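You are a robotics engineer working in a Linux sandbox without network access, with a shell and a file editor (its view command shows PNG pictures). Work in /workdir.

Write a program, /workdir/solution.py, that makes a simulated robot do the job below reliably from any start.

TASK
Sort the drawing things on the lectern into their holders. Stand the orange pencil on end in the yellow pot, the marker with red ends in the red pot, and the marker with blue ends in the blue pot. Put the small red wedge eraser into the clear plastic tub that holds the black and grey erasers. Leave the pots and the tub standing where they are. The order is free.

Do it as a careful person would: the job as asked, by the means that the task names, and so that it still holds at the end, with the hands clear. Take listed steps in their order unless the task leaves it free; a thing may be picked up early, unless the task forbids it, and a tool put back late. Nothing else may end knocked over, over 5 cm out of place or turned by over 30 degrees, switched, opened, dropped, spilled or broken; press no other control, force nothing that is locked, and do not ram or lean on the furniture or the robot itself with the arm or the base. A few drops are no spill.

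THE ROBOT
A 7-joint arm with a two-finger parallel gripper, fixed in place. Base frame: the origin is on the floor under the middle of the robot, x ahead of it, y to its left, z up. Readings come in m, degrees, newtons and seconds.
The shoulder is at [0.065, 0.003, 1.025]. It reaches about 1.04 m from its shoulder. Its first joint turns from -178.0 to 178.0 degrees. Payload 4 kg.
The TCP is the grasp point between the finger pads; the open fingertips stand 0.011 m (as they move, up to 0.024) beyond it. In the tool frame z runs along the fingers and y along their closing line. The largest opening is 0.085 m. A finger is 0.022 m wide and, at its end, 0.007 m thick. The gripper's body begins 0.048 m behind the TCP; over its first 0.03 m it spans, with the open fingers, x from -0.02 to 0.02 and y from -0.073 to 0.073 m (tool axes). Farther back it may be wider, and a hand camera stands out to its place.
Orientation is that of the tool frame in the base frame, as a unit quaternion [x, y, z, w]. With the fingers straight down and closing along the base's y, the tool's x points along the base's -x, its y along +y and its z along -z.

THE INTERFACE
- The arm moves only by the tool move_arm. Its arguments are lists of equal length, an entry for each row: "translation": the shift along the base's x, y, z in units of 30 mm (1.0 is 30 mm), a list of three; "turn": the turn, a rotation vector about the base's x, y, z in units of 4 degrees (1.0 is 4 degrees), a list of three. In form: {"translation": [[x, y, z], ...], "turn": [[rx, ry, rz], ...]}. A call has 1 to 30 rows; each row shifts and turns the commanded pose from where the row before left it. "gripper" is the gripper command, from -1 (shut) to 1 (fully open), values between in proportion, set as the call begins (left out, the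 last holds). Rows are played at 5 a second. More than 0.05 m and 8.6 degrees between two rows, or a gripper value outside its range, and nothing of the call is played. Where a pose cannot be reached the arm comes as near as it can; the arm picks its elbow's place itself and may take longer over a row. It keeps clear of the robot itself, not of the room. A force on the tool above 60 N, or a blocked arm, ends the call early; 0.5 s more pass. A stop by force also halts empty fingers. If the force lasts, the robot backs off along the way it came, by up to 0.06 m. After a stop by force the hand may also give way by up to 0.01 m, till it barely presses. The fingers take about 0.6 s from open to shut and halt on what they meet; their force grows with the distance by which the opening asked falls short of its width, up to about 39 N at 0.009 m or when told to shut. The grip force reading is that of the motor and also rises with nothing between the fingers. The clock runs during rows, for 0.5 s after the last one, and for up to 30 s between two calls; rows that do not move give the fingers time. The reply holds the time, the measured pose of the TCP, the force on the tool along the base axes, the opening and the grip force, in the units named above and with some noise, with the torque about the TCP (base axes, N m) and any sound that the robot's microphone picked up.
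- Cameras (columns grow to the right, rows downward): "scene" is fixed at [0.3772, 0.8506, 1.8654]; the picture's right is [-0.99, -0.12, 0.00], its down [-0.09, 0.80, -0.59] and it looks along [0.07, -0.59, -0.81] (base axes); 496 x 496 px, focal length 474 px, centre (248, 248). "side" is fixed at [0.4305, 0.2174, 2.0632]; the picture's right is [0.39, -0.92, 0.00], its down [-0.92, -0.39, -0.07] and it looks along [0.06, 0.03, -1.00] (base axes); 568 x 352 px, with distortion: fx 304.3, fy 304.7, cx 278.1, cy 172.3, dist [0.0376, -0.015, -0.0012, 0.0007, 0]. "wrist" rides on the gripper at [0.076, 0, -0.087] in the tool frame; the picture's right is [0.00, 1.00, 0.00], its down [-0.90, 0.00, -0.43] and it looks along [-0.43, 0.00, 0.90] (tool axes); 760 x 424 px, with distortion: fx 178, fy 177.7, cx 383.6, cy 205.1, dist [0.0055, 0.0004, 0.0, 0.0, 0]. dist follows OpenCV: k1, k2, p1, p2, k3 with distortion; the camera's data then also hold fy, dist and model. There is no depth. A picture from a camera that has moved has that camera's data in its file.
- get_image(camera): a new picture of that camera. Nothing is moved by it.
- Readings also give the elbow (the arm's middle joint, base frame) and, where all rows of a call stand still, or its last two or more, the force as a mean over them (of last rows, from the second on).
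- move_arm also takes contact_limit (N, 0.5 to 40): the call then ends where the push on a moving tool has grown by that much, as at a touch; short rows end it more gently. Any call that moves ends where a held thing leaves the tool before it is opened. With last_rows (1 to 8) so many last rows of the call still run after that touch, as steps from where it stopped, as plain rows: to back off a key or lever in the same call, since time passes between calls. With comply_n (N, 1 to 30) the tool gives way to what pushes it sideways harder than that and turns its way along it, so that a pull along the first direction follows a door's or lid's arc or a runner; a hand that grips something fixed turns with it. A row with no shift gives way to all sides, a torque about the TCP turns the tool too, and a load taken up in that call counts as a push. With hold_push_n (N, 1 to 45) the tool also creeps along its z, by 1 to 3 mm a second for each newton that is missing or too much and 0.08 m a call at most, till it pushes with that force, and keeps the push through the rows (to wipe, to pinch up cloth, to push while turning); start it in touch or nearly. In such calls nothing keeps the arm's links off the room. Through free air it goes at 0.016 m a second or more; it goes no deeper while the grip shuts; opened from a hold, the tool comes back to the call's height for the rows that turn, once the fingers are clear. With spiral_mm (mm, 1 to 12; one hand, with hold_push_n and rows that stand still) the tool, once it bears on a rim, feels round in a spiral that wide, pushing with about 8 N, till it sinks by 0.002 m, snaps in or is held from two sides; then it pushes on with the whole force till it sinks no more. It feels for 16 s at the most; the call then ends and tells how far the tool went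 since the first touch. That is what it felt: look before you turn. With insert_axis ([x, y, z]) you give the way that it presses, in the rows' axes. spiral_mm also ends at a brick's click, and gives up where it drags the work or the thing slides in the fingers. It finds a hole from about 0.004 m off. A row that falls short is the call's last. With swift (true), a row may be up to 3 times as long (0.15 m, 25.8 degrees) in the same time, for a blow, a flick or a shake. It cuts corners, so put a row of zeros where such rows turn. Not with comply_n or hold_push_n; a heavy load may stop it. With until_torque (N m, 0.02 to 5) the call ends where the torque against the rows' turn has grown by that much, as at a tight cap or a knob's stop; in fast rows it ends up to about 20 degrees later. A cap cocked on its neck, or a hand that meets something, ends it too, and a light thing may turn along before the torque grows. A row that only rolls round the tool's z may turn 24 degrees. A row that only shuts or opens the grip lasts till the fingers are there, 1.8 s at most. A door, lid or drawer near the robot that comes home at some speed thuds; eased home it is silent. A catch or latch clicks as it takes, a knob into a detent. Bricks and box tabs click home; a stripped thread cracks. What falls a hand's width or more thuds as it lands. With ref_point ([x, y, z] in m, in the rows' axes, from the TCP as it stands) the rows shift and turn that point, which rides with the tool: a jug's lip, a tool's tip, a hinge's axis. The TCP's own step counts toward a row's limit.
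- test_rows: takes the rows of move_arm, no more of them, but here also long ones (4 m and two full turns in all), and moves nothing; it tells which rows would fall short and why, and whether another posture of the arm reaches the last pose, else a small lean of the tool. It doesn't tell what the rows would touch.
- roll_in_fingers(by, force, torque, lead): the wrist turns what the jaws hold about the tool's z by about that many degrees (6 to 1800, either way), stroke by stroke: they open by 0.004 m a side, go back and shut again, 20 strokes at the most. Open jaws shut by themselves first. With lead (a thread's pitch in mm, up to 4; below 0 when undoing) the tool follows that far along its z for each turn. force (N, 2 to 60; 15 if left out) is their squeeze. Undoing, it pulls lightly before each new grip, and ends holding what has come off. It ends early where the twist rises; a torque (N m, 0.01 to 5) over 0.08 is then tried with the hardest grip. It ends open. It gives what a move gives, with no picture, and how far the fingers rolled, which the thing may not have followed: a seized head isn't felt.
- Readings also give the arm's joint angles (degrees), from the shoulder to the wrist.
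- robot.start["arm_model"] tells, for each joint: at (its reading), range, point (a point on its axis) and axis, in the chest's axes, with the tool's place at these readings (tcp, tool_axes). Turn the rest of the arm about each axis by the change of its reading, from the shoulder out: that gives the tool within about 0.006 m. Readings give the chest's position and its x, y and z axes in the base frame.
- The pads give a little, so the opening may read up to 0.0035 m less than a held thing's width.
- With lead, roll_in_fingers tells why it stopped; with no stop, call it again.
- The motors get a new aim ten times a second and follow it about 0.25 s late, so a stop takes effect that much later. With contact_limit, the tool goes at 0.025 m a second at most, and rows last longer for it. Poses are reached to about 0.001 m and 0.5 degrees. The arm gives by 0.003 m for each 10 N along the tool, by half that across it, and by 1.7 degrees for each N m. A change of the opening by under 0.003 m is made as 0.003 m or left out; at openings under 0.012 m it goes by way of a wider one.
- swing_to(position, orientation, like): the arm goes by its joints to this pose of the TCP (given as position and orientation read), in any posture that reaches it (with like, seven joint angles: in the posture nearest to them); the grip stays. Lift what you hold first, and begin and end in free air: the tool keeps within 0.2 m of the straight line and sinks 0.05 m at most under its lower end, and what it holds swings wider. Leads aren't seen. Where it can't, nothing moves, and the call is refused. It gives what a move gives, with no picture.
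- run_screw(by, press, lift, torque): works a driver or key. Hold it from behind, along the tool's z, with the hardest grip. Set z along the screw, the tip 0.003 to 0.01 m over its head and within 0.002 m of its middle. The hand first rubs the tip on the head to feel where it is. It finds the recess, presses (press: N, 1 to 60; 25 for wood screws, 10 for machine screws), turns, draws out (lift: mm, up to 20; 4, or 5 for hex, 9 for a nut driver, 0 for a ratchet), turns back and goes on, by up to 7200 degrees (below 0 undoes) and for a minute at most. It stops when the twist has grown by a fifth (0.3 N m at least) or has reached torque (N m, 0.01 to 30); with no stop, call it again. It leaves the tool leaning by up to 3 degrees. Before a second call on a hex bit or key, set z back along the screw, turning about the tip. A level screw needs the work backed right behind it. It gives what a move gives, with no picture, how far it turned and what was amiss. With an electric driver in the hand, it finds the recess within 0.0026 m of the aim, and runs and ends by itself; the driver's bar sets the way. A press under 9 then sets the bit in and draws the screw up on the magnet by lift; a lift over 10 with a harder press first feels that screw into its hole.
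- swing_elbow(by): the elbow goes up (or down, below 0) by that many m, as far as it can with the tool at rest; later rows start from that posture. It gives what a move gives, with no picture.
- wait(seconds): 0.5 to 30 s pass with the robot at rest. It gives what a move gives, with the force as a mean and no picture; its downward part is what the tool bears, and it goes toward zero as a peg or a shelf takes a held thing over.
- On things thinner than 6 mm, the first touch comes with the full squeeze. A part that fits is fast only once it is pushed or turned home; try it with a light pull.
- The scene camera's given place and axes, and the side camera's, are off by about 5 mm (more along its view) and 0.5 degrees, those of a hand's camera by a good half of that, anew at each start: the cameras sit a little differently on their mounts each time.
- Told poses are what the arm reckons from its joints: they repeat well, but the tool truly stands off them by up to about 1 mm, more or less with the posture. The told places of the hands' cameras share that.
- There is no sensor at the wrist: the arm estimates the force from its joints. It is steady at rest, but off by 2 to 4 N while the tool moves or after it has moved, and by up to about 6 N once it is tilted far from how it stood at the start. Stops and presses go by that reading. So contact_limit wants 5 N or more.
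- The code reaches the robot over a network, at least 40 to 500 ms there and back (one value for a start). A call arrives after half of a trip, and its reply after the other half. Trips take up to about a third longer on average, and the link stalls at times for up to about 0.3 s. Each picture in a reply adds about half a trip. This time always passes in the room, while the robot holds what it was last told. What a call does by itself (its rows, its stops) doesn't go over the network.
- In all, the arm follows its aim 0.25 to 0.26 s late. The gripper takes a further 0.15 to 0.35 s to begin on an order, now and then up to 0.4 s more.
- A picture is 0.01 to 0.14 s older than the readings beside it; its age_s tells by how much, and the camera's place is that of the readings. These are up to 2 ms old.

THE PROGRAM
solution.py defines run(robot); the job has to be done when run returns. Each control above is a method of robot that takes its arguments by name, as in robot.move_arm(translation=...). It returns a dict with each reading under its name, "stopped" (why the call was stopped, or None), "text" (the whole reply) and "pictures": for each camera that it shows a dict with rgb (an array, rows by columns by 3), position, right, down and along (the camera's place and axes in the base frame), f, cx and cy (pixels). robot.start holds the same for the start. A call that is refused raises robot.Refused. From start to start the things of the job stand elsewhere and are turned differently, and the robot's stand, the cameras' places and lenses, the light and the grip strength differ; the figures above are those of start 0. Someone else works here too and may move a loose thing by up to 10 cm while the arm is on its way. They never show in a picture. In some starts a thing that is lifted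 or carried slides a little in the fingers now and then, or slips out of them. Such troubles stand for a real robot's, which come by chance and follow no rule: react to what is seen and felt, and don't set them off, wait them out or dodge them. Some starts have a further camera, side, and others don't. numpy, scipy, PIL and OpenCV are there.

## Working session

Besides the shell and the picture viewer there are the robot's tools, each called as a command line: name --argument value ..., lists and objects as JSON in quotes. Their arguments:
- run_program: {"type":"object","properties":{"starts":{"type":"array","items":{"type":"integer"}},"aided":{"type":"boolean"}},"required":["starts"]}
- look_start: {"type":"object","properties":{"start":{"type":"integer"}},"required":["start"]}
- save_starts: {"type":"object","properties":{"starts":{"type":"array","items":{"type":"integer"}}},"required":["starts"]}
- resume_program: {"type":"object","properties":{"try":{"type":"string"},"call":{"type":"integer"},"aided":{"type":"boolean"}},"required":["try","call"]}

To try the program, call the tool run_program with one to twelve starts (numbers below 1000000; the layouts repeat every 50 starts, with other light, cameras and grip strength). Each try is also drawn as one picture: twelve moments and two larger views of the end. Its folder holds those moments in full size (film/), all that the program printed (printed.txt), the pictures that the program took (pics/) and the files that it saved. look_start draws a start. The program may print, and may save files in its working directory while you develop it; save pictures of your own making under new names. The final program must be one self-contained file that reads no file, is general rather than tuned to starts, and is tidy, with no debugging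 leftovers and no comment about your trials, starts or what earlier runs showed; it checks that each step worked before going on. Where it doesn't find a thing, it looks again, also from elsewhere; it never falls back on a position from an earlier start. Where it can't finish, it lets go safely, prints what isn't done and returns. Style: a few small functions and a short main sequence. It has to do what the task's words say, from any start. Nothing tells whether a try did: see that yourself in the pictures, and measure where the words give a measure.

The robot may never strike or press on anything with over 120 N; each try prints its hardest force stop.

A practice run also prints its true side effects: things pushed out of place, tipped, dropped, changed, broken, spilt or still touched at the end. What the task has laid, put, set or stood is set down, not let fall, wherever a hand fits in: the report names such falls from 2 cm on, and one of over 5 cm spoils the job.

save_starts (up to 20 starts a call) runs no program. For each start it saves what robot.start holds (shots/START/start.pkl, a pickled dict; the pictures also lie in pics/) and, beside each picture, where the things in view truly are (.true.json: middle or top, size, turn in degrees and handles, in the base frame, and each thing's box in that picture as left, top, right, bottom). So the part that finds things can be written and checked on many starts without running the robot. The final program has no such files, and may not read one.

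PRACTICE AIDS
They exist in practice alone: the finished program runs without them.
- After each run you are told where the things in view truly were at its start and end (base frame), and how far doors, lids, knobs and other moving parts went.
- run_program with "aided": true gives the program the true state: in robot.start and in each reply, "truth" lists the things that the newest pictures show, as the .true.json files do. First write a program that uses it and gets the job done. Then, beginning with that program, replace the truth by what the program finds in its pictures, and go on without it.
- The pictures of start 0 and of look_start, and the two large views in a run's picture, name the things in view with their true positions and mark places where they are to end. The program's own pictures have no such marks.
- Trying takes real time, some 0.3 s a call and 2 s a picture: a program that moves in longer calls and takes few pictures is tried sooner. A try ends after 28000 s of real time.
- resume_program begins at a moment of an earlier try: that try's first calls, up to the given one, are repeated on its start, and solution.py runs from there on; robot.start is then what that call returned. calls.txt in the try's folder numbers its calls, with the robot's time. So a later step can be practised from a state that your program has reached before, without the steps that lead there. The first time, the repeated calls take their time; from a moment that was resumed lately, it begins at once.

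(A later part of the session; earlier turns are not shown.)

View /workdir/dev/m_scene1.png

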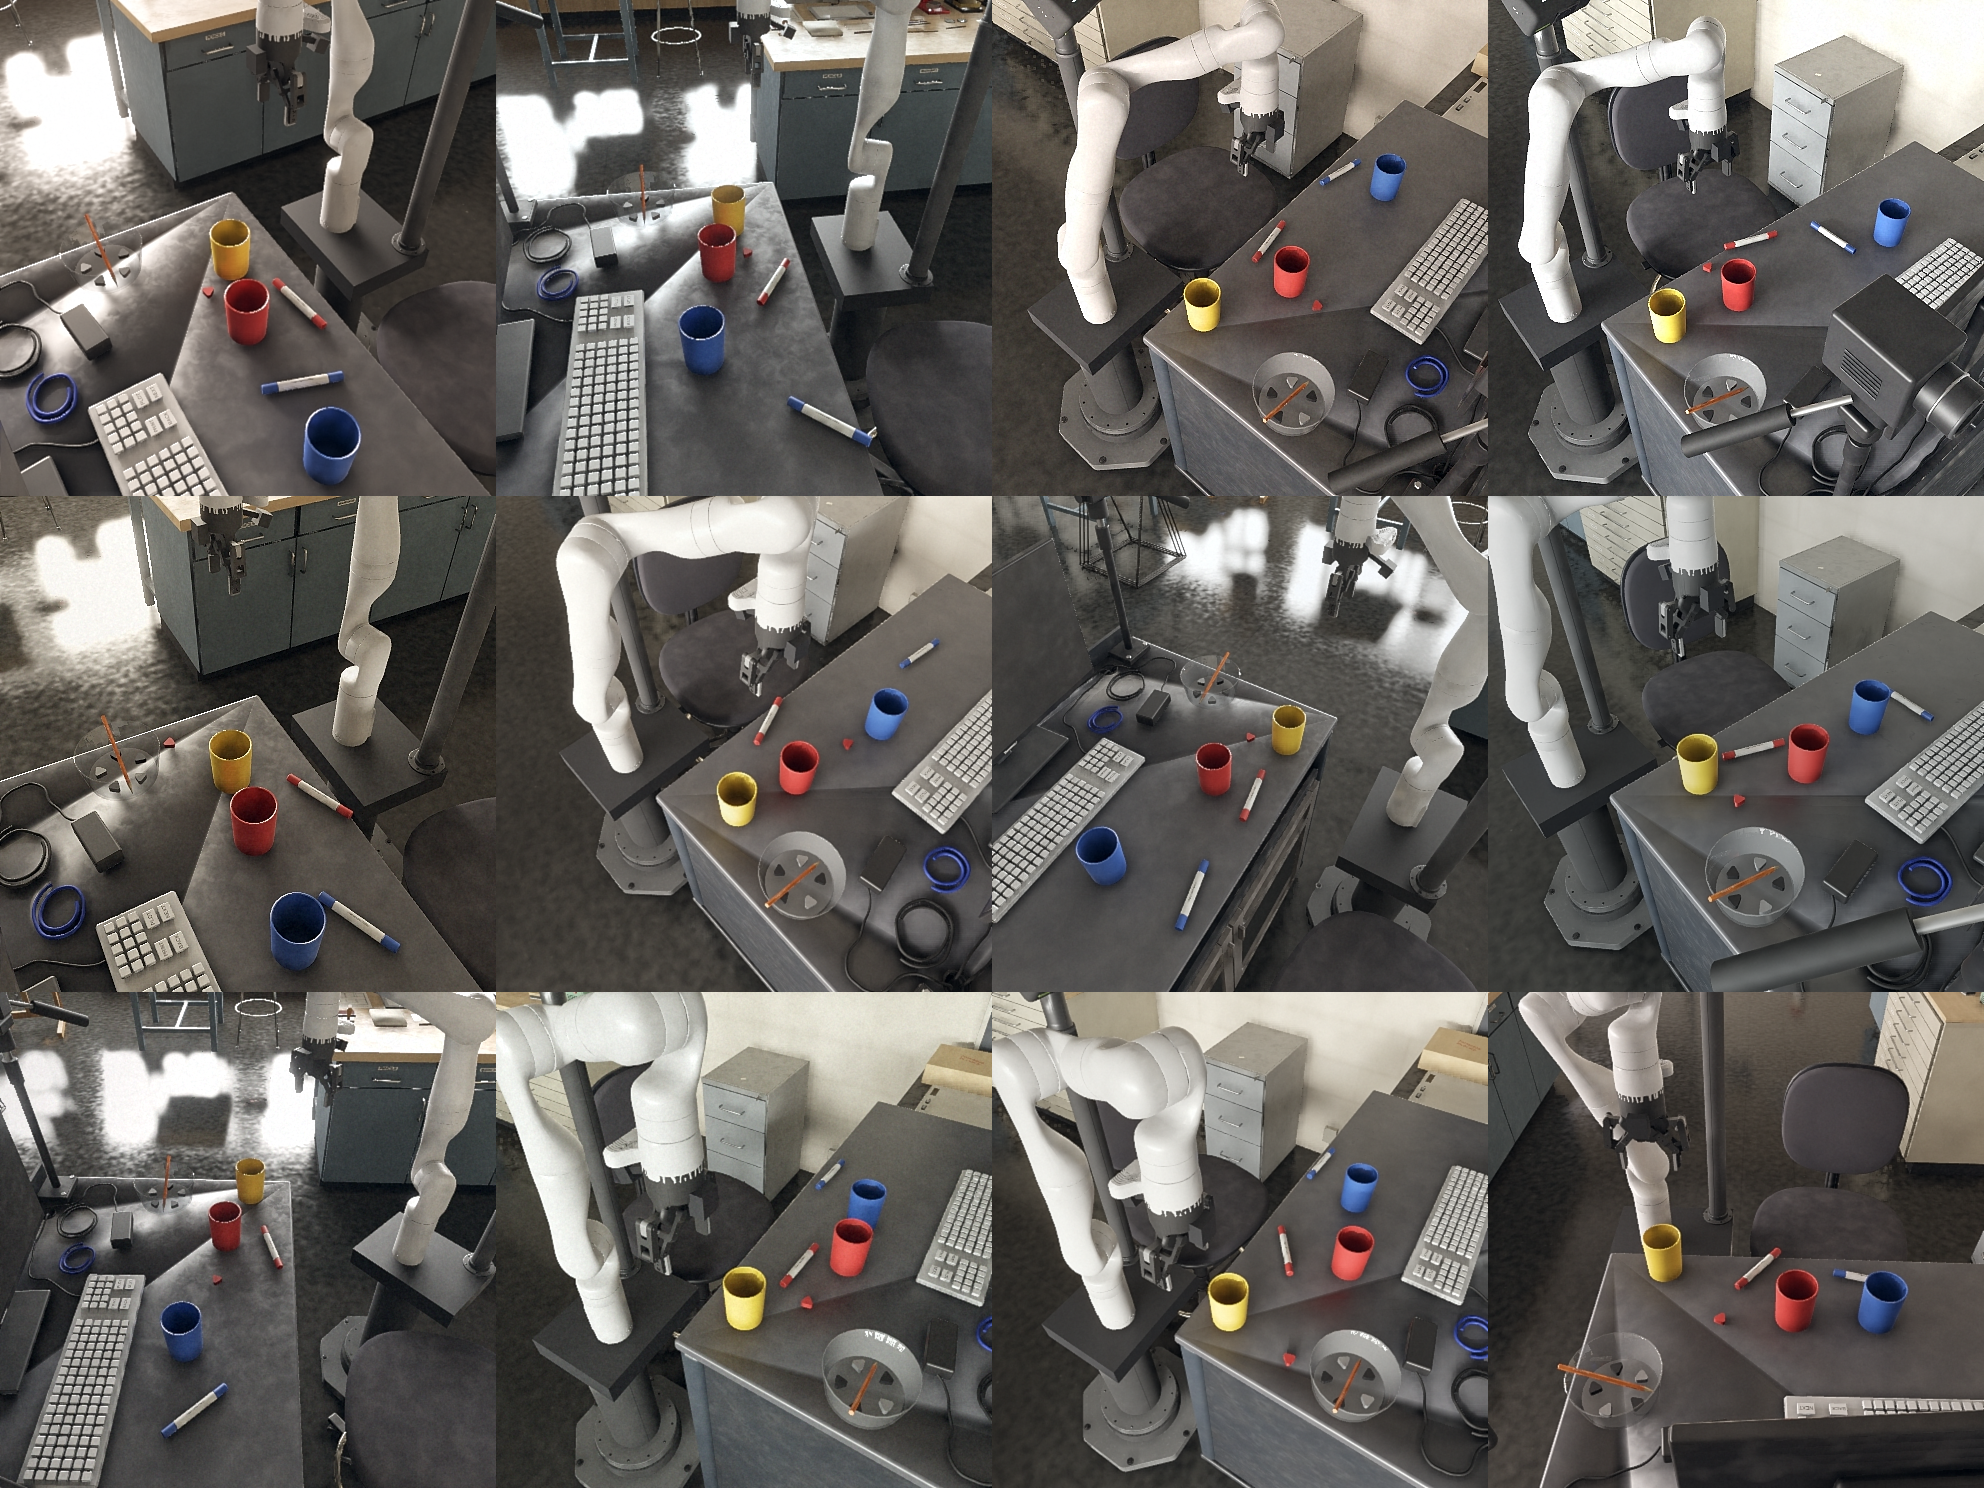

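View /workdir/dev/m_wrist.png

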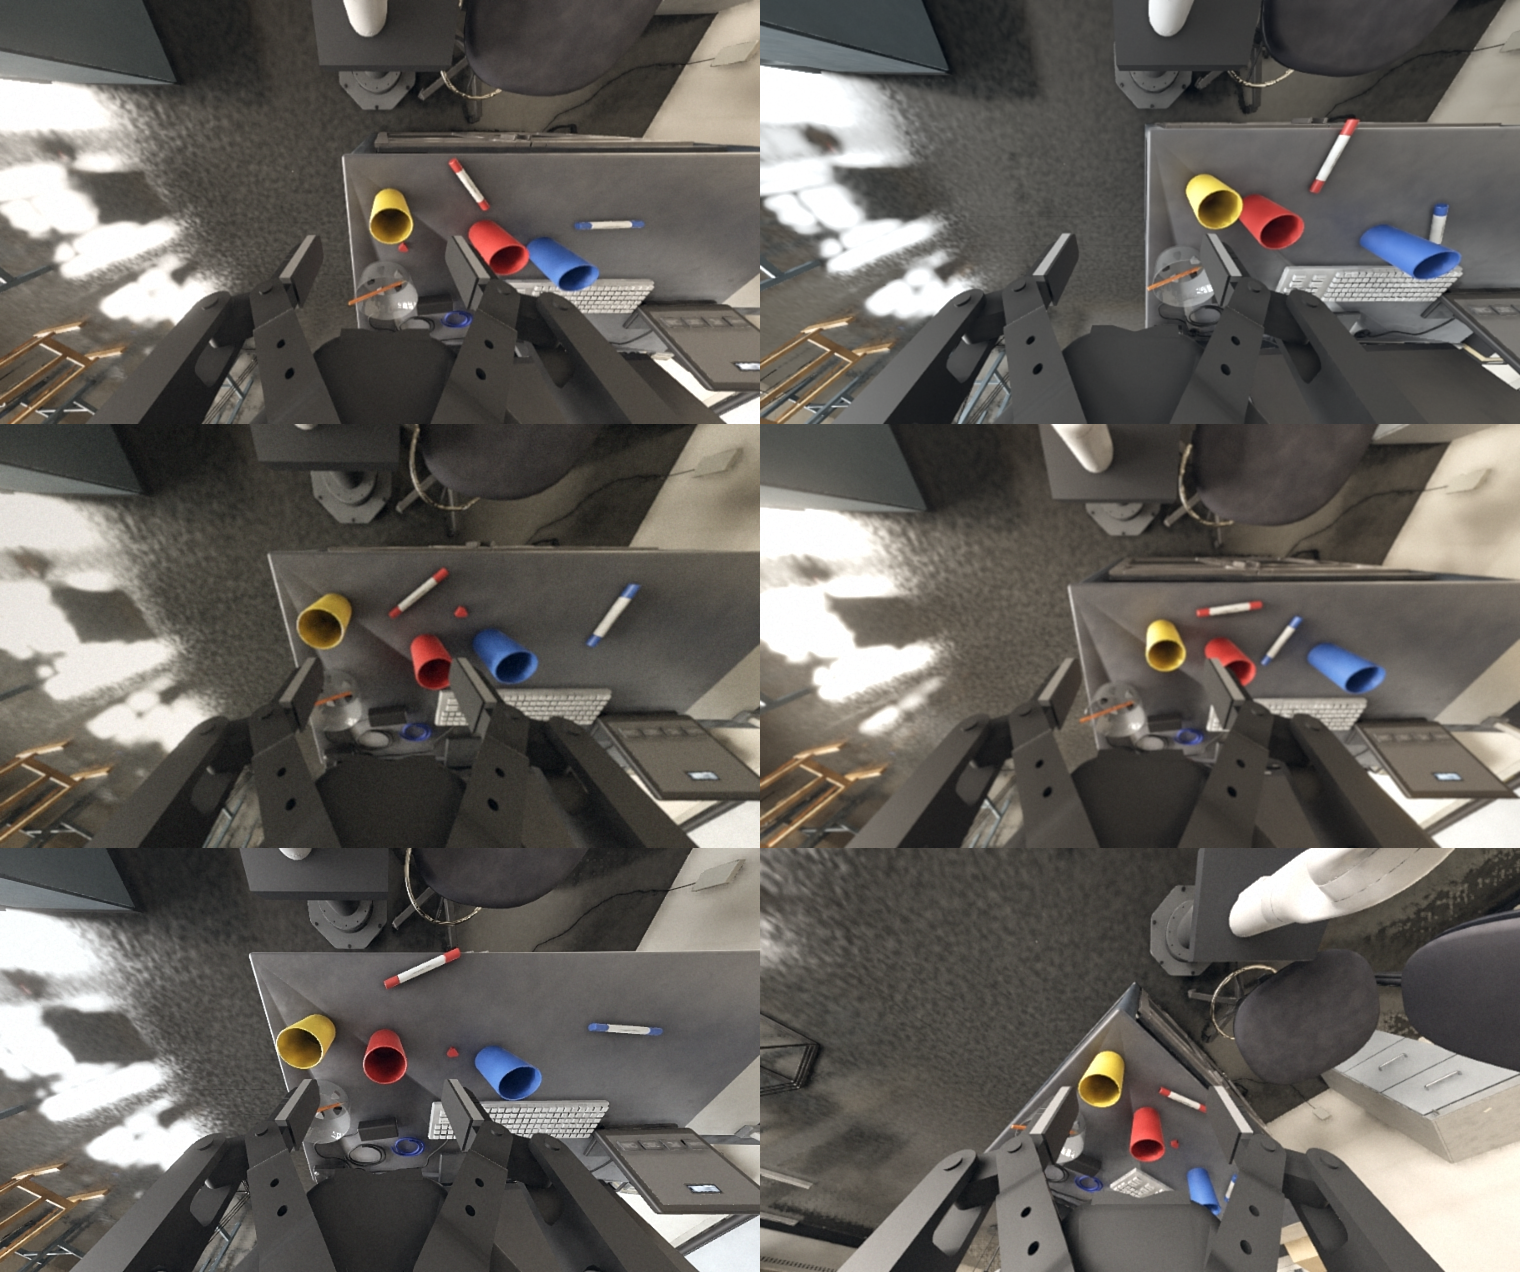

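View /workdir/dev/m_side.png

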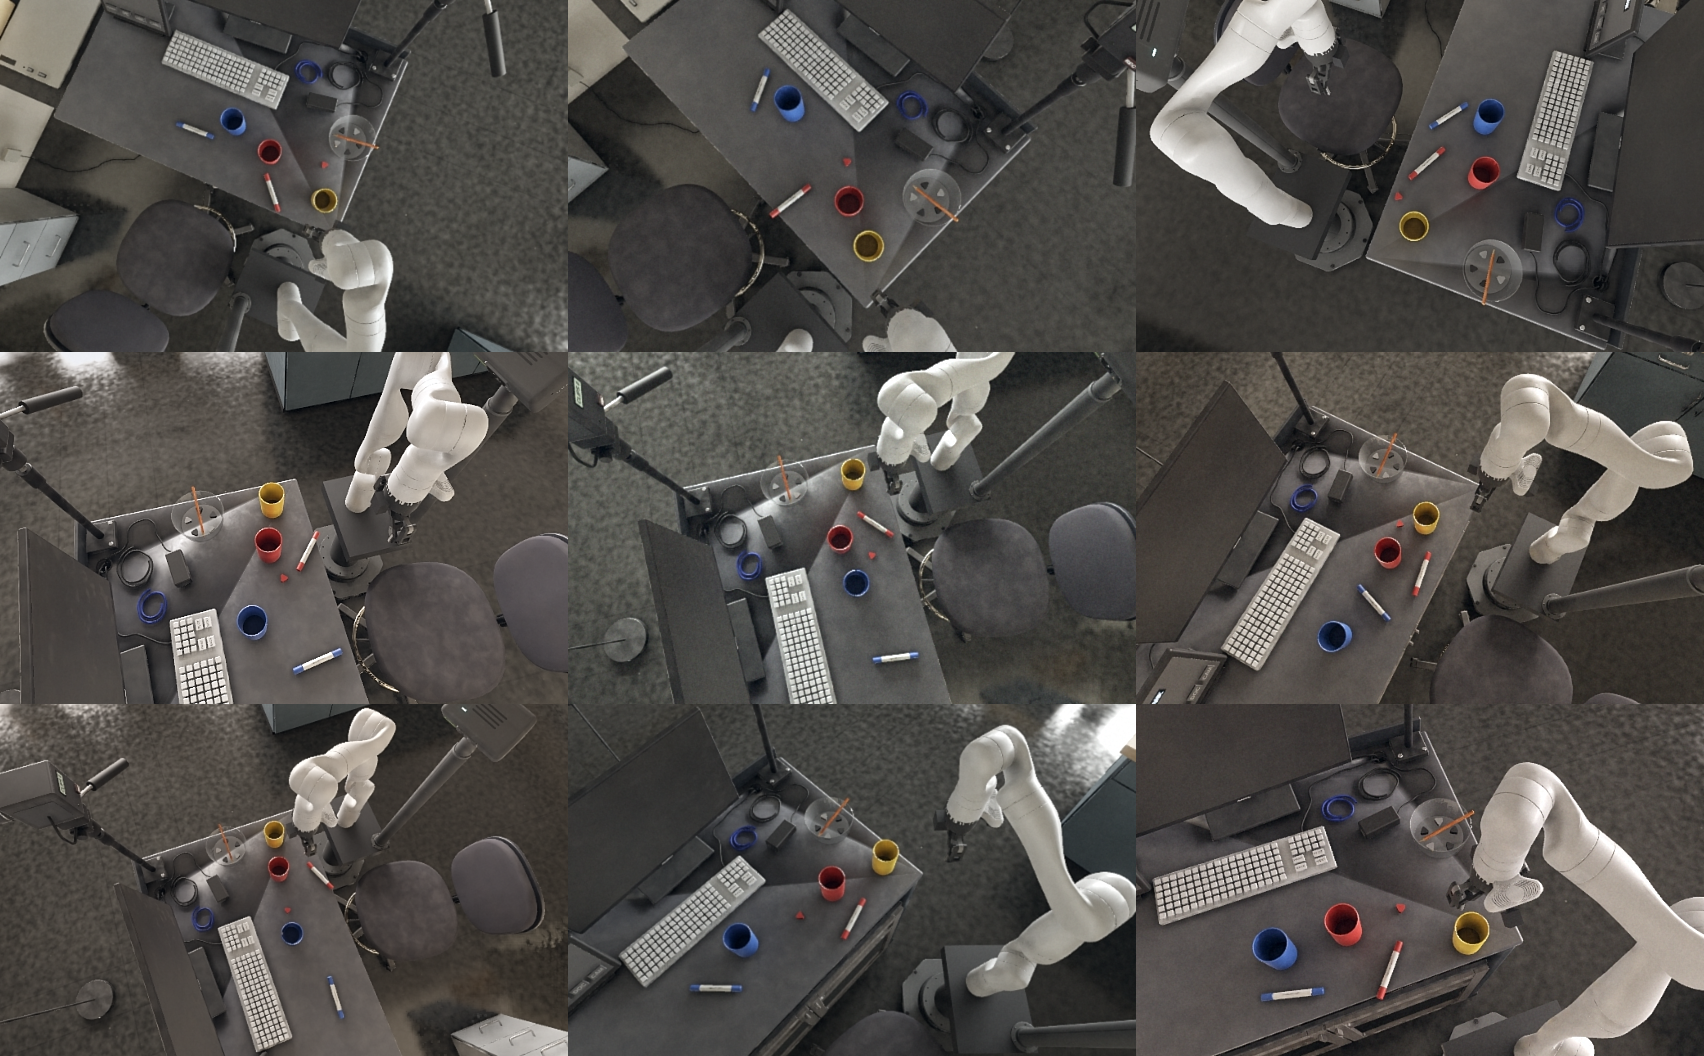

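```bash
cd /workdir; cat > dev/base.py <<'E'
import numpy as np, pickle
from scipy.spatial.transform import Rotation as Rot
def pose(r): return np.array(r['position']), Rot.from_quat(r['orientation']).as_matrix()
def rows(p0,R0,p1,R1,step=0.04,ang=7):
    rv=np.degrees(Rot.from_matrix(R1@R0.T).as_rotvec()); d=p1-p0
    n=int(max(1,np.ceil(np.linalg.norm(d)/step),np.ceil(np.linalg.norm(rv)/ang)))
    return [list(d/n/0.03)]*n,[list(rv/n/4)]*n
def down(yaw): return Rot.from_euler('z',yaw,degrees=True).as_matrix()@np.diag([-1.,1,-1])
class A:
    def __init__(s,robot): s.robot=robot; s.r=robot.start; s.log=[]
    def go(s,p,R,step=0.04,**k):
        t,u=rows(*pose(s.r),np.array(p),R,step)
        for i in range(0,len(t),30):
            s.r=s.robot.move_arm(translation=t[i:i+30],turn=u[i:i+30],**k)
        q,Q=pose(s.r)
        print('go',np.round(p,3),'err',np.round(q-p,4),round(np.degrees(Rot.from_matrix(Q@R.T).magnitude()),2),s.r['stopped'],s.r['joint angles'],s.r['t'],list(s.r.get('pictures',{})),s.r['opening'])
        return s.r
    def snap(s,cam,tag):
        r=s.robot.get_image(camera=cam); s.log.append((tag,cam,r,{k:v for k,v in s.r.items() if k!='pictures'})); return r
    def save(s): pickle.dump(s.log,open('log.pkl','wb'))
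E
cat dev/base.py > solution.py; cat >> solution.py <<'E'
def run(robot):
    a=A(robot)
    r=a.snap('wrist','w0'); print({k:(v if k not in('pictures','truth') else '...') for k,v in r.items()})
    a.go([0.45,0.25,1.25],down(0)); print(a.r['text'])
    a.snap('wrist','w1')
    t=robot.test_rows(translation=[[1,0,0],[30,0,0]],turn=[[0,0,0],[0,0,0]]); print(t)
    a.go([0.62,0.09,1.12],down(0)); a.snap('wrist','eraser_hi')
    a.go([0.70,0.045,1.15],down(0)); a.snap('wrist','tub0')
    a.go([0.76,0.045,1.10],down(0)); a.snap('wrist','tub1')
    a.go([0.70,0.045,1.12],down(90)); a.snap('wrist','tub2')
    a.go([0.45,0.25,1.15],down(90),gripper=-0.2); a.snap('wrist','m0')
    a.go([0.595,0.088,1.12],down(90)); 
    a.go([0.595,0.088,1.04],down(90)); a.snap('wrist','eraser_lo')
    a.go([0.595,0.088,1.15],down(90)); 
    a.go([0.50,0.30,1.2],down(0)); a.snap('wrist','pots')
    c=robot.start['pictures']['scene']
    P=c['position']+0.55*c['along']+0.12*c['down']
    z=c['down']; 
    R=np.column_stack([c['right'],np.cross(z,c['right']),z])
    R=Rot.from_matrix(R).as_matrix()
    r=robot.swing_to(position=list(P),orientation=list(Rot.from_matrix(R).as_quat())); a.r=r; print(r['text'])
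    a.snap('scene','hand0')
    for k in (45,90):
        a.go(P,R@Rot.from_euler('z',k,degrees=True).as_matrix()); a.snap('scene',f'hand{k}')
    a.go(P,R@Rot.from_euler('z',90,degrees=True).as_matrix(),gripper=1); a.r=robot.wait(seconds=1); a.snap('scene','hand_open')
    a.save()
E
```

```text
(no output)
```

run_program --starts '[0]' --aided true

```text
start 0: the program ran to its end; ended at 32 s after 29 calls; force stops 0; side effects: none; picture: runs/003_start0/film.png
truly, at the start (base frame, m): drawing pencil middle [0.71, 0.031, 0.987], turned 90.0 degrees; brush pot middle [0.47, 0.053, 0.995], turned 19.0 degrees; sketch marker middle [0.424, 0.228, 0.952], turned 42.0 degrees; brush pot middle [0.55, 0.29, 0.995], turned -90.0 degrees; sketch marker middle [0.523, 0.579, 0.952], turned 92.0 degrees; brush pot middle [0.599, 0.45, 0.995], turned -27.0 degrees; wedge eraser middle [0.595, 0.088, 0.95], turned -155.0 degrees; plastic tub middle [0.71, 0.045, 0.979], turned -90.0 degrees; wedge eraser middle [0.67, 0.032, 0.954], turned -72.0 degrees; wedge eraser middle [0.686, 0.078, 0.954], turned -144.0 degrees; wedge eraser middle [0.71, 0.003, 0.954], turned 0.0 degrees
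truly, at the end (base frame, m): drawing pencil middle [0.71, 0.031, 0.987], turned 90.0 degrees; brush pot middle [0.47, 0.053, 0.995], turned 19.0 degrees; sketch marker middle [0.424, 0.228, 0.952], turned 42.0 degrees; brush pot middle [0.55, 0.29, 0.995], turned -90.0 degrees; sketch marker middle [0.523, 0.579, 0.952], turned 92.0 degrees; brush pot middle [0.599, 0.45, 0.995], turned -27.0 degrees; wedge eraser middle [0.595, 0.088, 0.95], turned -155.0 degrees; plastic tub middle [0.71, 0.045, 0.979], turned -90.0 degrees
truly, parts that move: keyboard next key slides from 0 (shut) to 2 (open) mm: -0 at the start, -0 to -0 on the way, -0 at the end; keyboard plot key slides from 0 (shut) to 2 (open) mm: -0 at the start, -0 to -0 on the way, -0 at the end
.014]}, {'name': 'wedge eraser', 'centre': [0.686, 0.078, 0.954], 'size': [0.022, 0.021, 0.011], 'yaw': -144.0, 'tilt': 0, 'foot_top_z': [0.949, 0.96]}, {'name': 'wedge eraser', 'centre': [0.67, 0.032, 0.954], 'size': [0.022, 0.021, 0.011], 'yaw': -72.0, 'tilt': 0, 'foot_top_z': [0.949, 0.96]}, {'name': 'wedge eraser', 'centre': [0.734, 0.079, 0.954], 'size': [0.022, 0.021, 0.011], 'yaw': 144.0, 'tilt': 0, 'foot_top_z': [0.949, 0.96]}, {'name': 'keyboard next key', 'centre': [0.738, 0.372, 0.964], 'handles': [[0.738, 0.372, 0.966]], 'moves': 'slides', 'axis': [0.0, 0.0, -1.0], 'now': -0.0, 'shut_open': [0.0, 0.002]}], 'pictures': {}}
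go [0.62 0.09 1.12] err [ 0.0003 -0.0005 -0.0016] 0.41 None [169.2, -46.0, 118.1, 39.0, 42.0, 109.3, 155.2] 4.5 [] 0.0853
go [0.7   0.045 1.15 ] err [-0.0464  0.0239 -0.0176] 0.58 None [175.4, -52.0, 113.8, 19.7, 54.7, 117.6, 163.9] 6.2 [] 0.0853
go [0.76  0.045 1.1  ] err [-0.1031  0.0223  0.0305] 0.58 None [176.0, -52.5, 114.2, 18.3, 55.2, 117.8, 164.8] 7.4 [] 0.0853
go [0.7   0.045 1.12 ] err [-0.0391  0.019   0.0084] 79.45 None [175.2, -52.7, 112.8, 19.0, 56.1, 117.1, 175.3] 8.7 [] 0.0853
go [0.45 0.25 1.15] err [ 0.1398 -0.1239 -0.0153] 53.18 None [167.4, -51.9, 85.2, 45.9, 63.7, 117.4, 175.3] 10.6 [] 0.0336
go [0.595 0.088 1.12 ] err [-0.0063  0.038   0.0134] 52.67 None [167.1, -52.0, 85.1, 46.4, 63.5, 117.2, 175.4] 11.7 [] 0.0336
go [0.595 0.088 1.04 ] err [-0.0073  0.0371  0.0903] 51.48 None [166.4, -52.9, 82.6, 47.8, 65.0, 117.5, 175.4] 12.6 [] 0.0336
go [0.595 0.088 1.15 ] err [-0.0083  0.0371 -0.0192] 51.02 None [165.8, -52.8, 82.2, 49.0, 64.8, 117.0, 175.3] 13.7 [] 0.0336
go [0.5 0.3 1.2] err [ 0.0492 -0.1017 -0.0407] 22.77 None [175.2, -47.5, 90.1, 45.1, 57.5, 117.2, 154.1] 15.2 [] 0.0336
t: 23.5
position: [0.4036, 0.6249, 1.3504]
orientation: [-0.05, 0.89, 0.452, -0.026]
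ft_force: [1.7, 3.7, -3.7]
wrist_torque: [0.06, -0.07, 0.26]
opening: 0.0336
finger_force: 0.1
joint angles: [46.8, 42.7, 19.3, 7.8, -57.2, 90.3, 127.8]
elbow: [0.2611, 0.205, 1.3321]
chest position: [-0.0001, -0.0001, 1.0249]
chest axes: [[1.0, 0.0, 0.0], [0.0, 1.0, 0.0], [0.0, 0.0, 1.0]]
go [0.404 0.625 1.35 ] err [ 0.0001 -0.0005 -0.    ] 0.49 None [45.9, 44.1, 18.6, 4.6, -57.5, 91.5, 81.9] 26.1 [] 0.0336
go [0.404 0.625 1.35 ] err [-0.0001  0.0006  0.0001] 0.56 None [46.5, 43.7, 18.9, 5.3, -56.7, 91.1, 36.3] 28.6 [] 0.0336
go [0.404 0.625 1.35 ] err [ 0.0001 -0.0001 -0.0006] 0.52 None [46.1, 44.0, 19.5, 5.0, -58.2, 91.4, 37.1] 30.3 [] 0.0848
```

```bash
cd /workdir; ls runs/003_start0 runs/003_start0/pics; cut -c1-700 runs/003_start0/printed.txt | head -24; cat runs/003_start0/calls.txt | cut -c1-200 | head -8
python3 - <<'E'
import pickle,cv2,numpy as np
L=pickle.load(open('/workdir/runs/003_start0/log.pkl','rb'))
print(L[0][2].keys())
ims=[]
for tag,cam,r,st in L:
    if cam=='scene':
        im=r['pictures']['scene']['rgb'][0:400,80:420]
        im=(255*(im/255.)**0.6).astype(np.uint8)
        ims.append(cv2.resize(im,None,fx=1.5,fy=1.5,interpolation=cv2.INTER_CUBIC))
cv2.imwrite('/workdir/dev/t.png',np.hstack(ims)[...,::-1])
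E
```

```text
runs/003_start0:
calls.txt
film
film.png
log.pkl
pics
printed.txt
solution.py

runs/003_start0/pics:
000_scene.json
000_scene.png
000_side.json
000_side.png
000_wrist.json
000_wrist.png
001_wrist.json
001_wrist.png
003_wrist.json
003_wrist.png
006_wrist.json
006_wrist.png
009_wrist.json
009_wrist.png
011_wrist.json
011_wrist.png
013_wrist.json
013_wrist.png
015_wrist.json
015_wrist.png
019_wrist.json
019_wrist.png
022_wrist.json
022_wrist.png
025_scene.json
025_scene.png
027_scene.json
027_scene.png
029_scene.json
029_scene.png
032_scene.json
032_scene.png
{'stopped': None, 'text': 'taken', 'taken': '', 'truth': '...', 'pictures': '...'}
go [0.45 0.25 1.25] err [-0.0178 -0.0468 -0.0047] 0.34 None [175.8, -26.4, 114.3, 47.4, 27.2, 117.9, 134.3] 2.0 [] 0.0853
t: 2.0
position: [0.4322, 0.2032, 1.2453]
orientation: [0.002, 1.0, 0.002, 0.001]
ft_force: [0.6, 1.0, -0.2]
wrist_torque: [-0.16, 0.0, 0.06]
opening: 0.0853
finger_force: 0.1
joint angles: [175.8, -26.4, 114.3, 47.4, 27.2, 117.9, 134.3]
elbow: [0.243, 0.001, 1.4041]
out of reach, approached as far as the arm can: row 5 (row 5: joint 1, 6 at its end (1 is at the shoulder); short by 0.014 m and 0.0 degrees)
joints allow a turn about the tool's z of: [310.0, -40.0]
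chest position: [-0.0001, -0.0001, 1.0249]
chest axes: [[1.0, 0.0001, 0.0], [-0.0001, 1.0, 0.0], [0.0, 0.0, 1.0]]
{'stopped': None, 'text': 'would fall short: row 1, 2 (row 1: joint 1, 6 at its end (1 is at the shoulder); short by 0.021 m and 0.0 degrees; no clear posture reaches the last pose from here)', 'would fall short': 'row 1, 2 (row 1: joint 1, 6 at its end (1 is at the shoulder); short by 0.021 m and 0.0 degrees; no clear posture reaches the last pose from here)', 'truth': [{'name': 'drawing pencil', 'centre': [0.71, 0.031, 0.987], 'size': [0.174, 0.008, 0.007], 'yaw': 90.0, 'tilt': 25, 'foot_top_z': [0.946, 1.027]}, {'name': 'brush pot', 'centre': [0.47, 0.053, 0.995], 'size': [0.08, 0.076, 0.1], 'yaw': 19.0, 'tilt': 0, 'foot_top_z': [0.945, 1.045]}, {'name': 'sketch marker', 'centre': [0.424,
go [0.62 0.09 1.12] err [ 0.0003 -0.0005 -0.0016] 0.41 None [169.2, -46.0, 118.1, 39.0, 42.0, 109.3, 155.2] 4.5 [] 0.0853
go [0.7   0.045 1.15 ] err [-0.0464  0.0239 -0.0176] 0.58 None [175.4, -52.0, 113.8, 19.7, 54.7, 117.6, 163.9] 6.2 [] 0.0853
go [0.76  0.045 1.1  ] err [-0.1031  0.0223  0.0305] 0.58 None [176.0, -52.5, 114.2, 18.3, 55.2, 117.8, 164.8] 7.4 [] 0.0853
go [0.7   0.045 1.12 ] err [-0.0391  0.019   0.0084] 79.45 None [175.2, -52.7, 112.8, 19.0, 56.1, 117.1, 175.3] 8.7 [] 0.0853
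go [0.45 0.25 1.15] err [ 0.1398 -0.1239 -0.0153] 53.18 None [167.4, -51.9, 85.2, 45.9, 63.7, 117.4, 175.3] 10.6 [] 0.0336
go [0.595 0.088 1.12 ] err [-0.0063  0.038   0.0134] 52.67 None [167.1, -52.0, 85.1, 46.4, 63.5, 117.2, 175.4] 11.7 [] 0.0336
go [0.595 0.088 1.04 ] err [-0.0073  0.0371  0.0903] 51.48 None [166.4, -52.9, 82.6, 47.8, 65.0, 117.5, 175.4] 12.6 [] 0.0336
go [0.595 0.088 1.15 ] err [-0.0083  0.0371 -0.0192] 51.02 None [165.8, -52.8, 82.2, 49.0, 64.8, 117.0, 175.3] 13.7 [] 0.0336
1 0.1 s get_image
2 2.0 s move_arm
3 2.2 s get_image
4 2.4 s test_rows
5 4.5 s move_arm
6 4.7 s get_image
7 6.2 s move_arm
8 6.4 s get_image
dict_keys(['stopped', 'text', 'taken', 'truth', 'pictures'])
```

View /workdir/dev/t.png

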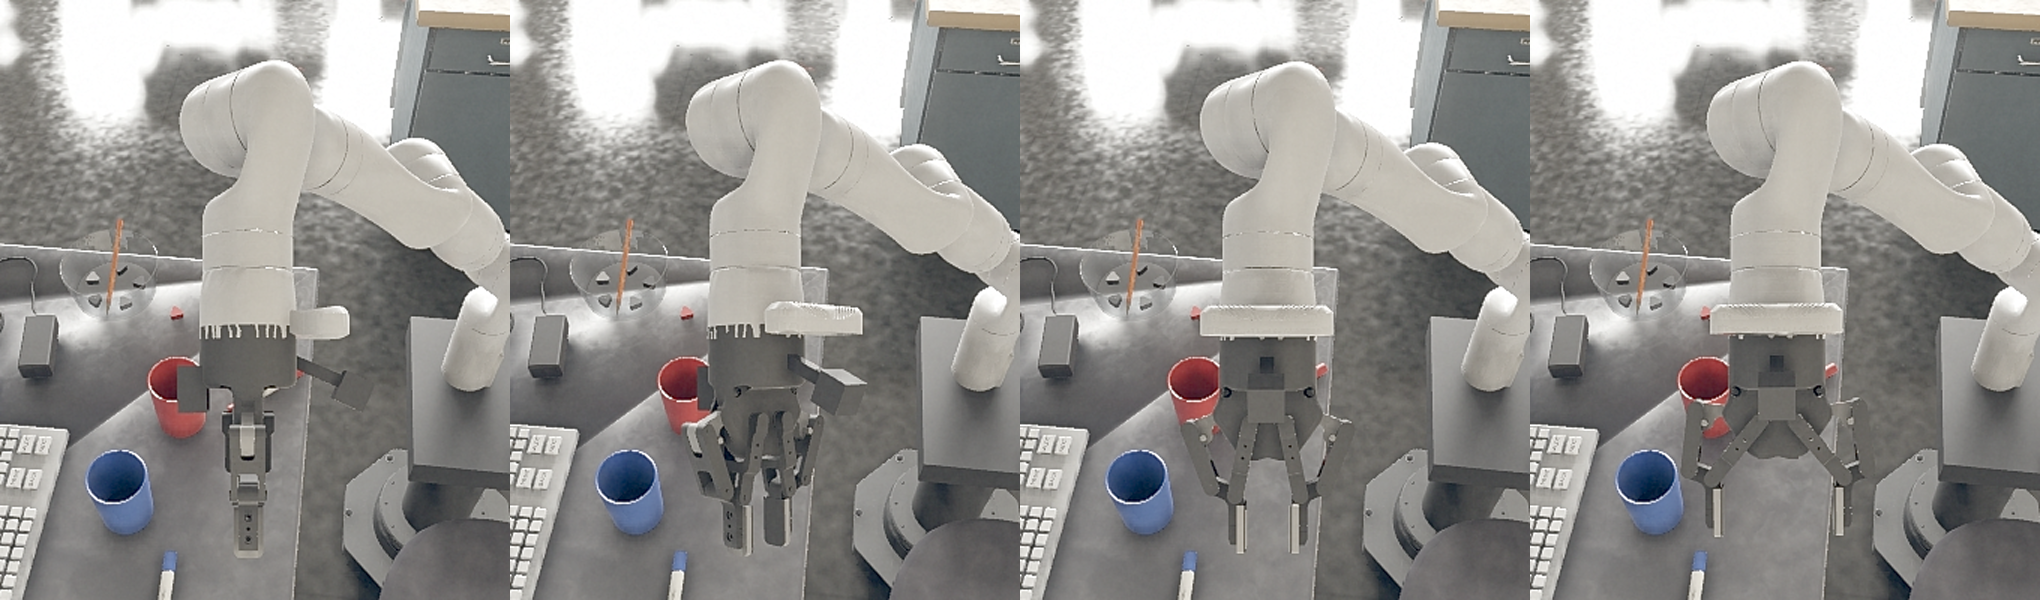

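```bash
cd /workdir; python3 - <<'E'
import pickle,cv2,numpy as np
from scipy.spatial.transform import Rotation as Rot
L=pickle.load(open('/workdir/runs/003_start0/log.pkl','rb'))
out=[]
for tag,cam,r,st in L:
    if tag in('hand0','hand90'):
        p=r['pictures']['scene']; P=np.array(st['position']);R=Rot.from_quat(st['orientation']).as_matrix()
        a=np.arange(-0.11,0.11,0.0004); z=np.arange(-0.37,0.04,0.0004)
        A,Z=np.meshgrid(a,z)
        X=P+A[...,None]*R[:,0 if tag=='hand0' else 1]+Z[...,None]*R[:,2]-p['position']
        u=p['cx']+p['f']*(X@p['right'])/(X@p['along']); v=p['cy']+p['f']*(X@p['down'])/(X@p['along'])
        im=cv2.remap((255*(p['rgb']/255.)**0.6).astype(np.uint8),(u-.5).astype('f4'),(v-.5).astype('f4'),cv2.INTER_CUBIC)
        for k in np.arange(-0.1,0.101,0.02):
            x=int((k+0.11)/0.0004); cv2.line(im,(x,0),(x,2000),(0,255,0) if abs(k)<1e-6 else (0,140,140),1); cv2.putText(im,f'{k*100:.0f}',(x+2,12),0,0.4,(255,0,0))
        for k in np.arange(-0.36,0.03,0.02):
            y=int((k+0.37)/0.0004); cv2.line(im,(0,y),(2000,y),(0,255,0) if abs(k)<1e-6 else (0,140,140),1); cv2.putText(im,f'{k*100:.0f}',(2,y-2),0,0.4,(255,0,0))
        out.append(im)
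cv2.imwrite('/workdir/dev/t.png',np.hstack(out)[...,::-1])
E
```

```text
(no output)
```

View /workdir/dev/t.png

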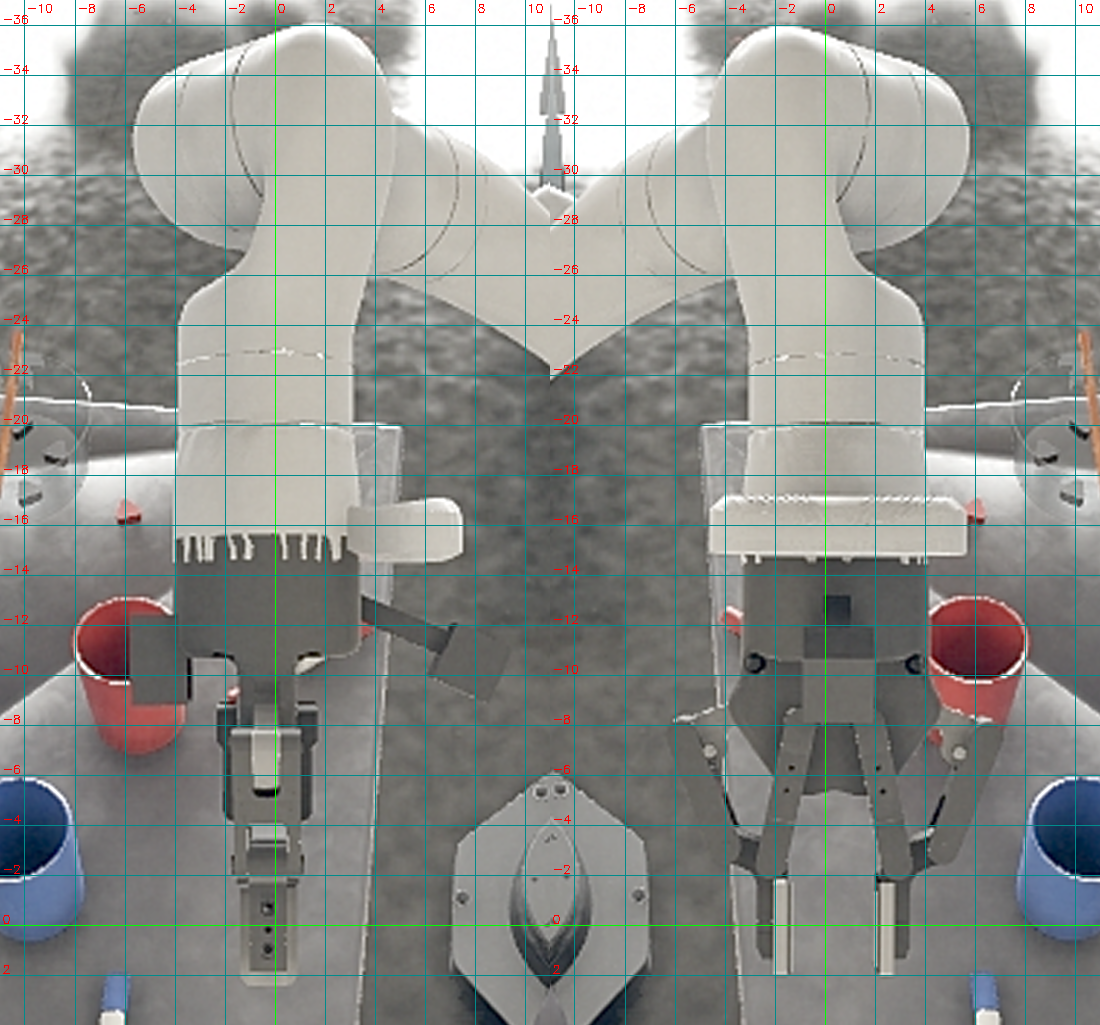

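```bash
cd /workdir; cat >> dev/base.py <<'E'
def tilt(az,a,yaw):
    """fingers lean by a towards azimuth az; camera side towards azimuth yaw"""
    ax=np.array([np.sin(np.radians(az)),-np.cos(np.radians(az)),0])
    return Rot.from_rotvec(ax*np.radians(a)).as_matrix()@down(yaw+180)
E
sed -i "s/        return s.r$/        s.log.append(('go',None,(p,R),{k:v for k,v in s.r.items() if k not in ('pictures','truth')})); return s.r/" dev/base.py
cat dev/base.py > solution.py; cat >> solution.py <<'E'
def run(robot):
    a=A(robot)
    def sw(p,R,like):
        a.r=robot.swing_to(position=list(p),orientation=list(Rot.from_matrix(R).as_quat()),like=like); print('swing',a.r['t'],a.r['joint angles'],a.r['position'])
        a.log.append(('swing',None,(p,R),{k:v for k,v in a.r.items() if k not in ('pictures','truth')}))
    sw([0.5,0.25,1.2],tilt(30,25,30),[30,5,0,80,0,70,0]); a.snap('wrist','survey')
    a.go([0.6,0.3,1.3],tilt(0,80,0)); a.snap('wrist','fw0')
    a.go([0.6,0.05,1.3],tilt(0,80,0)); a.snap('wrist','fw1')
    a.go([0.55,0.6,1.3],tilt(20,80,20)); a.snap('wrist','fw2')
    a.go([0.55,0.3,1.2],tilt(30,25,30))
    a.go([0.70,0.045,1.12],tilt(0,25,0)); a.snap('wrist','tub0')
    a.go([0.68,0.045,1.06],tilt(0,25,0),gripper=-0.2); a.snap('wrist','tub1')
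    a.go([0.70,-0.03,1.08],tilt(70,22,90)); a.snap('wrist','tub2')
    a.go([0.595,0.088,1.1],tilt(0,0,30)); a.snap('wrist','er1')
    a.go([0.595,0.088,1.0],tilt(0,0,30)); a.snap('wrist','er0')
    a.go([0.595,0.088,1.15],tilt(0,10,30));
    a.go([0.525,0.53,1.15],tilt(92,45,92)); a.snap('wrist','m1')
    a.go([0.42,0.53,1.15],tilt(92,45,92))
    a.go([0.42,0.19,1.15],tilt(42,45,42))
    a.go([0.385,0.19,1.04],tilt(42,45,42)); a.snap('wrist','m0')
    a.go([0.5,0.25,1.2],tilt(30,25,30))
    a.save()
E
```

```text
(no output)
```

run_program --starts '[0]' --aided true

```text
start 0: the program ran to its end; ended at 47 s after 27 calls; force stops 0; side effects: none; picture: runs/004_start0/film.png
truly, at the start (base frame, m): drawing pencil middle [0.71, 0.031, 0.987], turned 90.0 degrees; brush pot middle [0.47, 0.053, 0.995], turned 19.0 degrees; sketch marker middle [0.424, 0.228, 0.952], turned 42.0 degrees; brush pot middle [0.55, 0.29, 0.995], turned -90.0 degrees; sketch marker middle [0.523, 0.579, 0.952], turned 92.0 degrees; brush pot middle [0.599, 0.45, 0.995], turned -27.0 degrees; wedge eraser middle [0.595, 0.088, 0.95], turned -155.0 degrees; plastic tub middle [0.71, 0.045, 0.979], turned -90.0 degrees; wedge eraser middle [0.67, 0.032, 0.954], turned -72.0 degrees; wedge eraser middle [0.686, 0.078, 0.954], turned -144.0 degrees; wedge eraser middle [0.71, 0.003, 0.954], turned 0.0 degrees
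truly, at the end (base frame, m): drawing pencil middle [0.71, 0.031, 0.987], turned 90.0 degrees; brush pot middle [0.47, 0.053, 0.995], turned 19.0 degrees; sketch marker middle [0.424, 0.228, 0.952], turned 42.0 degrees; brush pot middle [0.55, 0.29, 0.995], turned -90.0 degrees; sketch marker middle [0.523, 0.579, 0.952], turned 92.0 degrees; brush pot middle [0.599, 0.45, 0.995], turned -27.0 degrees; wedge eraser middle [0.595, 0.088, 0.95], turned -155.0 degrees; plastic tub middle [0.71, 0.045, 0.979], turned -90.0 degrees; wedge eraser middle [0.686, 0.078, 0.954], turned -144.0 degrees; keyboard next key middle [0.738, 0.372, 0.964], slid to -0.0 (shut 0.0, open 0.002); wedge eraser middle [0.67, 0.032, 0.954], turned -72.0 degrees; keyboard plot key middle [0.763, 0.373, 0.964], slid to -0.0 (shut 0.0, open 0.002); keyboard back key middle [0.738, 0.427, 0.964], slid to -0.0 (shut 0.0, open 0.002); wedge eraser middle [0.734, 0.079, 0.954], turned 144.0 degrees; power adapter middle [0.8, 0.19, 0.961], turned -80.0 degrees; keyboard print key middle [0.763, 0.428, 0.964], slid to -0.0 (shut 0.0, open 0.002)
truly, parts that move: keyboard next key slides from 0 (shut) to 2 (open) mm: -0 at the start, -0 to -0 on the way, -0 at the end; keyboard plot key slides from 0 (shut) to 2 (open) mm: -0 at the start, -0 to -0 on the way, -0 at the end; keyboard back key slides from 0 (shut) to 2 (open) mm: -0 at the start, -0 to -0 on the way, -0 at the end; keyboard print key slides from 0 (shut) to 2 (open) mm: -0 at the start, -0 to -0 on the way, -0 at the end; monitor screen turns from -15 (shut) to 5 (open) degrees: 0.1 at the start, 0.1 to 0.1 on the way, 0.1 at the end; camera record button slides from 0 (shut) to 2 (open) mm: -0 at the start, -0 to -0 on the way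, -0 at the end; camera pan head turns from -60 (shut) to 60 (open) degrees: 0 at the start, 0 to 0 on the way, 0 at the end
swing 8.0 [33.7, 8.4, 5.4, 74.5, -1.4, 71.9, 1.8] [0.5, 0.2501, 1.1993]
go [0.6 0.3 1.3] err [-0.0002 -0.0006  0.0004] 0.41 None [55.0, 10.4, 4.2, 94.8, 88.4, 49.4, -101.2] 11.0 [] 0.0853
go [0.6  0.05 1.3 ] err [-0.0003  0.0001  0.0003] 0.16 None [40.6, -10.1, 23.8, 115.1, 109.9, 18.7, -109.9] 13.4 [] 0.0853
go [0.55 0.6  1.3 ] err [0.0009 0.0009 0.0008] 0.46 None [66.1, 32.5, -2.9, 62.1, 82.2, 49.0, -87.3] 17.2 [] 0.0853
go [0.55 0.3  1.2 ] err [-0.0005 -0.0003 -0.0006] 0.88 None [14.7, 20.3, -27.4, 61.1, 12.6, 75.3, -8.8] 19.9 [] 0.0853
go [0.7   0.045 1.12 ] err [0.0007 0.001  0.0002] 0.42 None [-2.6, 29.2, -14.6, 60.1, 11.6, 67.3, -10.9] 22.9 [] 0.0853
go [0.68  0.045 1.06 ] err [-0.0003 -0.0003 -0.0002] 0.18 None [-4.9, 26.8, -16.2, 75.5, 13.1, 54.1, -13.5] 25.5 [] 0.0336
go [ 0.7  -0.03  1.08] err [0.0005 0.0002 0.0011] 0.42 None [-23.6, 50.7, -42.0, 32.7, 11.1, 94.9, 88.6] 29.0 [] 0.0336
go [0.595 0.088 1.1  ] err [-0.0003 -0.0002  0.0001] 0.33 None [-1.9, 34.9, -25.3, 50.9, 14.1, 96.4, 12.2] 31.9 [] 0.0336
go [0.595 0.088 1.   ] err [ 0.0005  0.0005 -0.0007] 0.49 None [-3.5, 36.6, -24.6, 66.7, 14.3, 79.9, 10.7] 33.4 [] 0.0336
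go [0.595 0.088 1.15 ] err [-0.0005 -0.0003  0.0008] 0.35 None [-3.4, 27.1, -26.8, 55.5, 15.5, 90.1, 11.6] 35.3 [] 0.0336
go [0.525 0.53  1.15 ] err [ 0.      0.001  -0.0007] 0.16 None [14.3, 44.4, -51.3, 50.7, 2.6, 63.0, 46.2] 38.6 [] 0.0336
go [0.42 0.53 1.15] err [ 0.     -0.0001  0.0005] 0.32 None [10.4, 33.0, -54.5, 72.2, -1.8, 50.4, 41.4] 40.2 [] 0.0336
go [0.42 0.19 1.15] err [-0.0006 -0.0009 -0.0012] 0.42 None [-33.2, -17.5, -30.5, 115.9, -49.8, 53.2, 65.4] 43.0 [] 0.0336
go [0.385 0.19  1.04 ] err [ 0.0002  0.001  -0.0005] 0.17 None [-27.1, -14.7, -31.8, 136.0, -66.3, 35.0, 85.4] 44.3 [] 0.0336
go [0.5  0.25 1.2 ] err [ 0.0009 -0.0002  0.    ] 0.35 None [-103.0, -21.3, -101.1, 72.2, -32.4, 80.4, 25.8] 47.3 [] 0.0336
```

```bash
cd /workdir; python3 - <<'E'
import pickle,cv2,numpy as np
L=pickle.load(open('/workdir/runs/004_start0/log.pkl','rb'))
D={t:r['pictures'][c] for t,c,r,st in L if c}
def grid(tags,name,cols=2):
    ims=[D[t]['rgb'] for t in tags]
    cv2.imwrite(name,np.vstack([np.hstack(ims[i:i+cols]) for i in range(0,len(ims),cols)])[...,::-1])
grid(['survey','tub0','tub1','tub2','er1','er0','m1','m0'],'dev/t.png')
ims=[cv2.resize((255*(D[t]['rgb'][:330]/255.)**0.7).astype('u1'),None,fx=1.5,fy=1.5,interpolation=cv2.INTER_CUBIC) for t in ['fw0','fw1']]
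cv2.imwrite('dev/t2.png',np.vstack(ims)[...,::-1])
for t,c,r,st in L:
    if t=='fw1':
        for x in r['truth']: 
            if 'cam' in x['name'] or 'moni' in x['name'] or 'pad' in x['name']: print(x)
E
```

```text
{'name': 'camera record button', 'centre': [0.965, 0.007, 1.5], 'handles': [[0.963, 0.007, 1.5]], 'moves': 'slides', 'axis': [1.0, 0.0, 0.0], 'now': -0.0, 'shut_open': [0.0, 0.002]}
{'name': 'camera pan head', 'centre': [1.025, 0.027, 1.394], 'handles': [[1.025, 0.065, 1.41]], 'moves': 'turns', 'axis': [0.0, 0.0, 1.0], 'pivot': [1.025, 0.025, 1.355], 'now': 0.0, 'shut_open': [-60.0, 60.0]}
```

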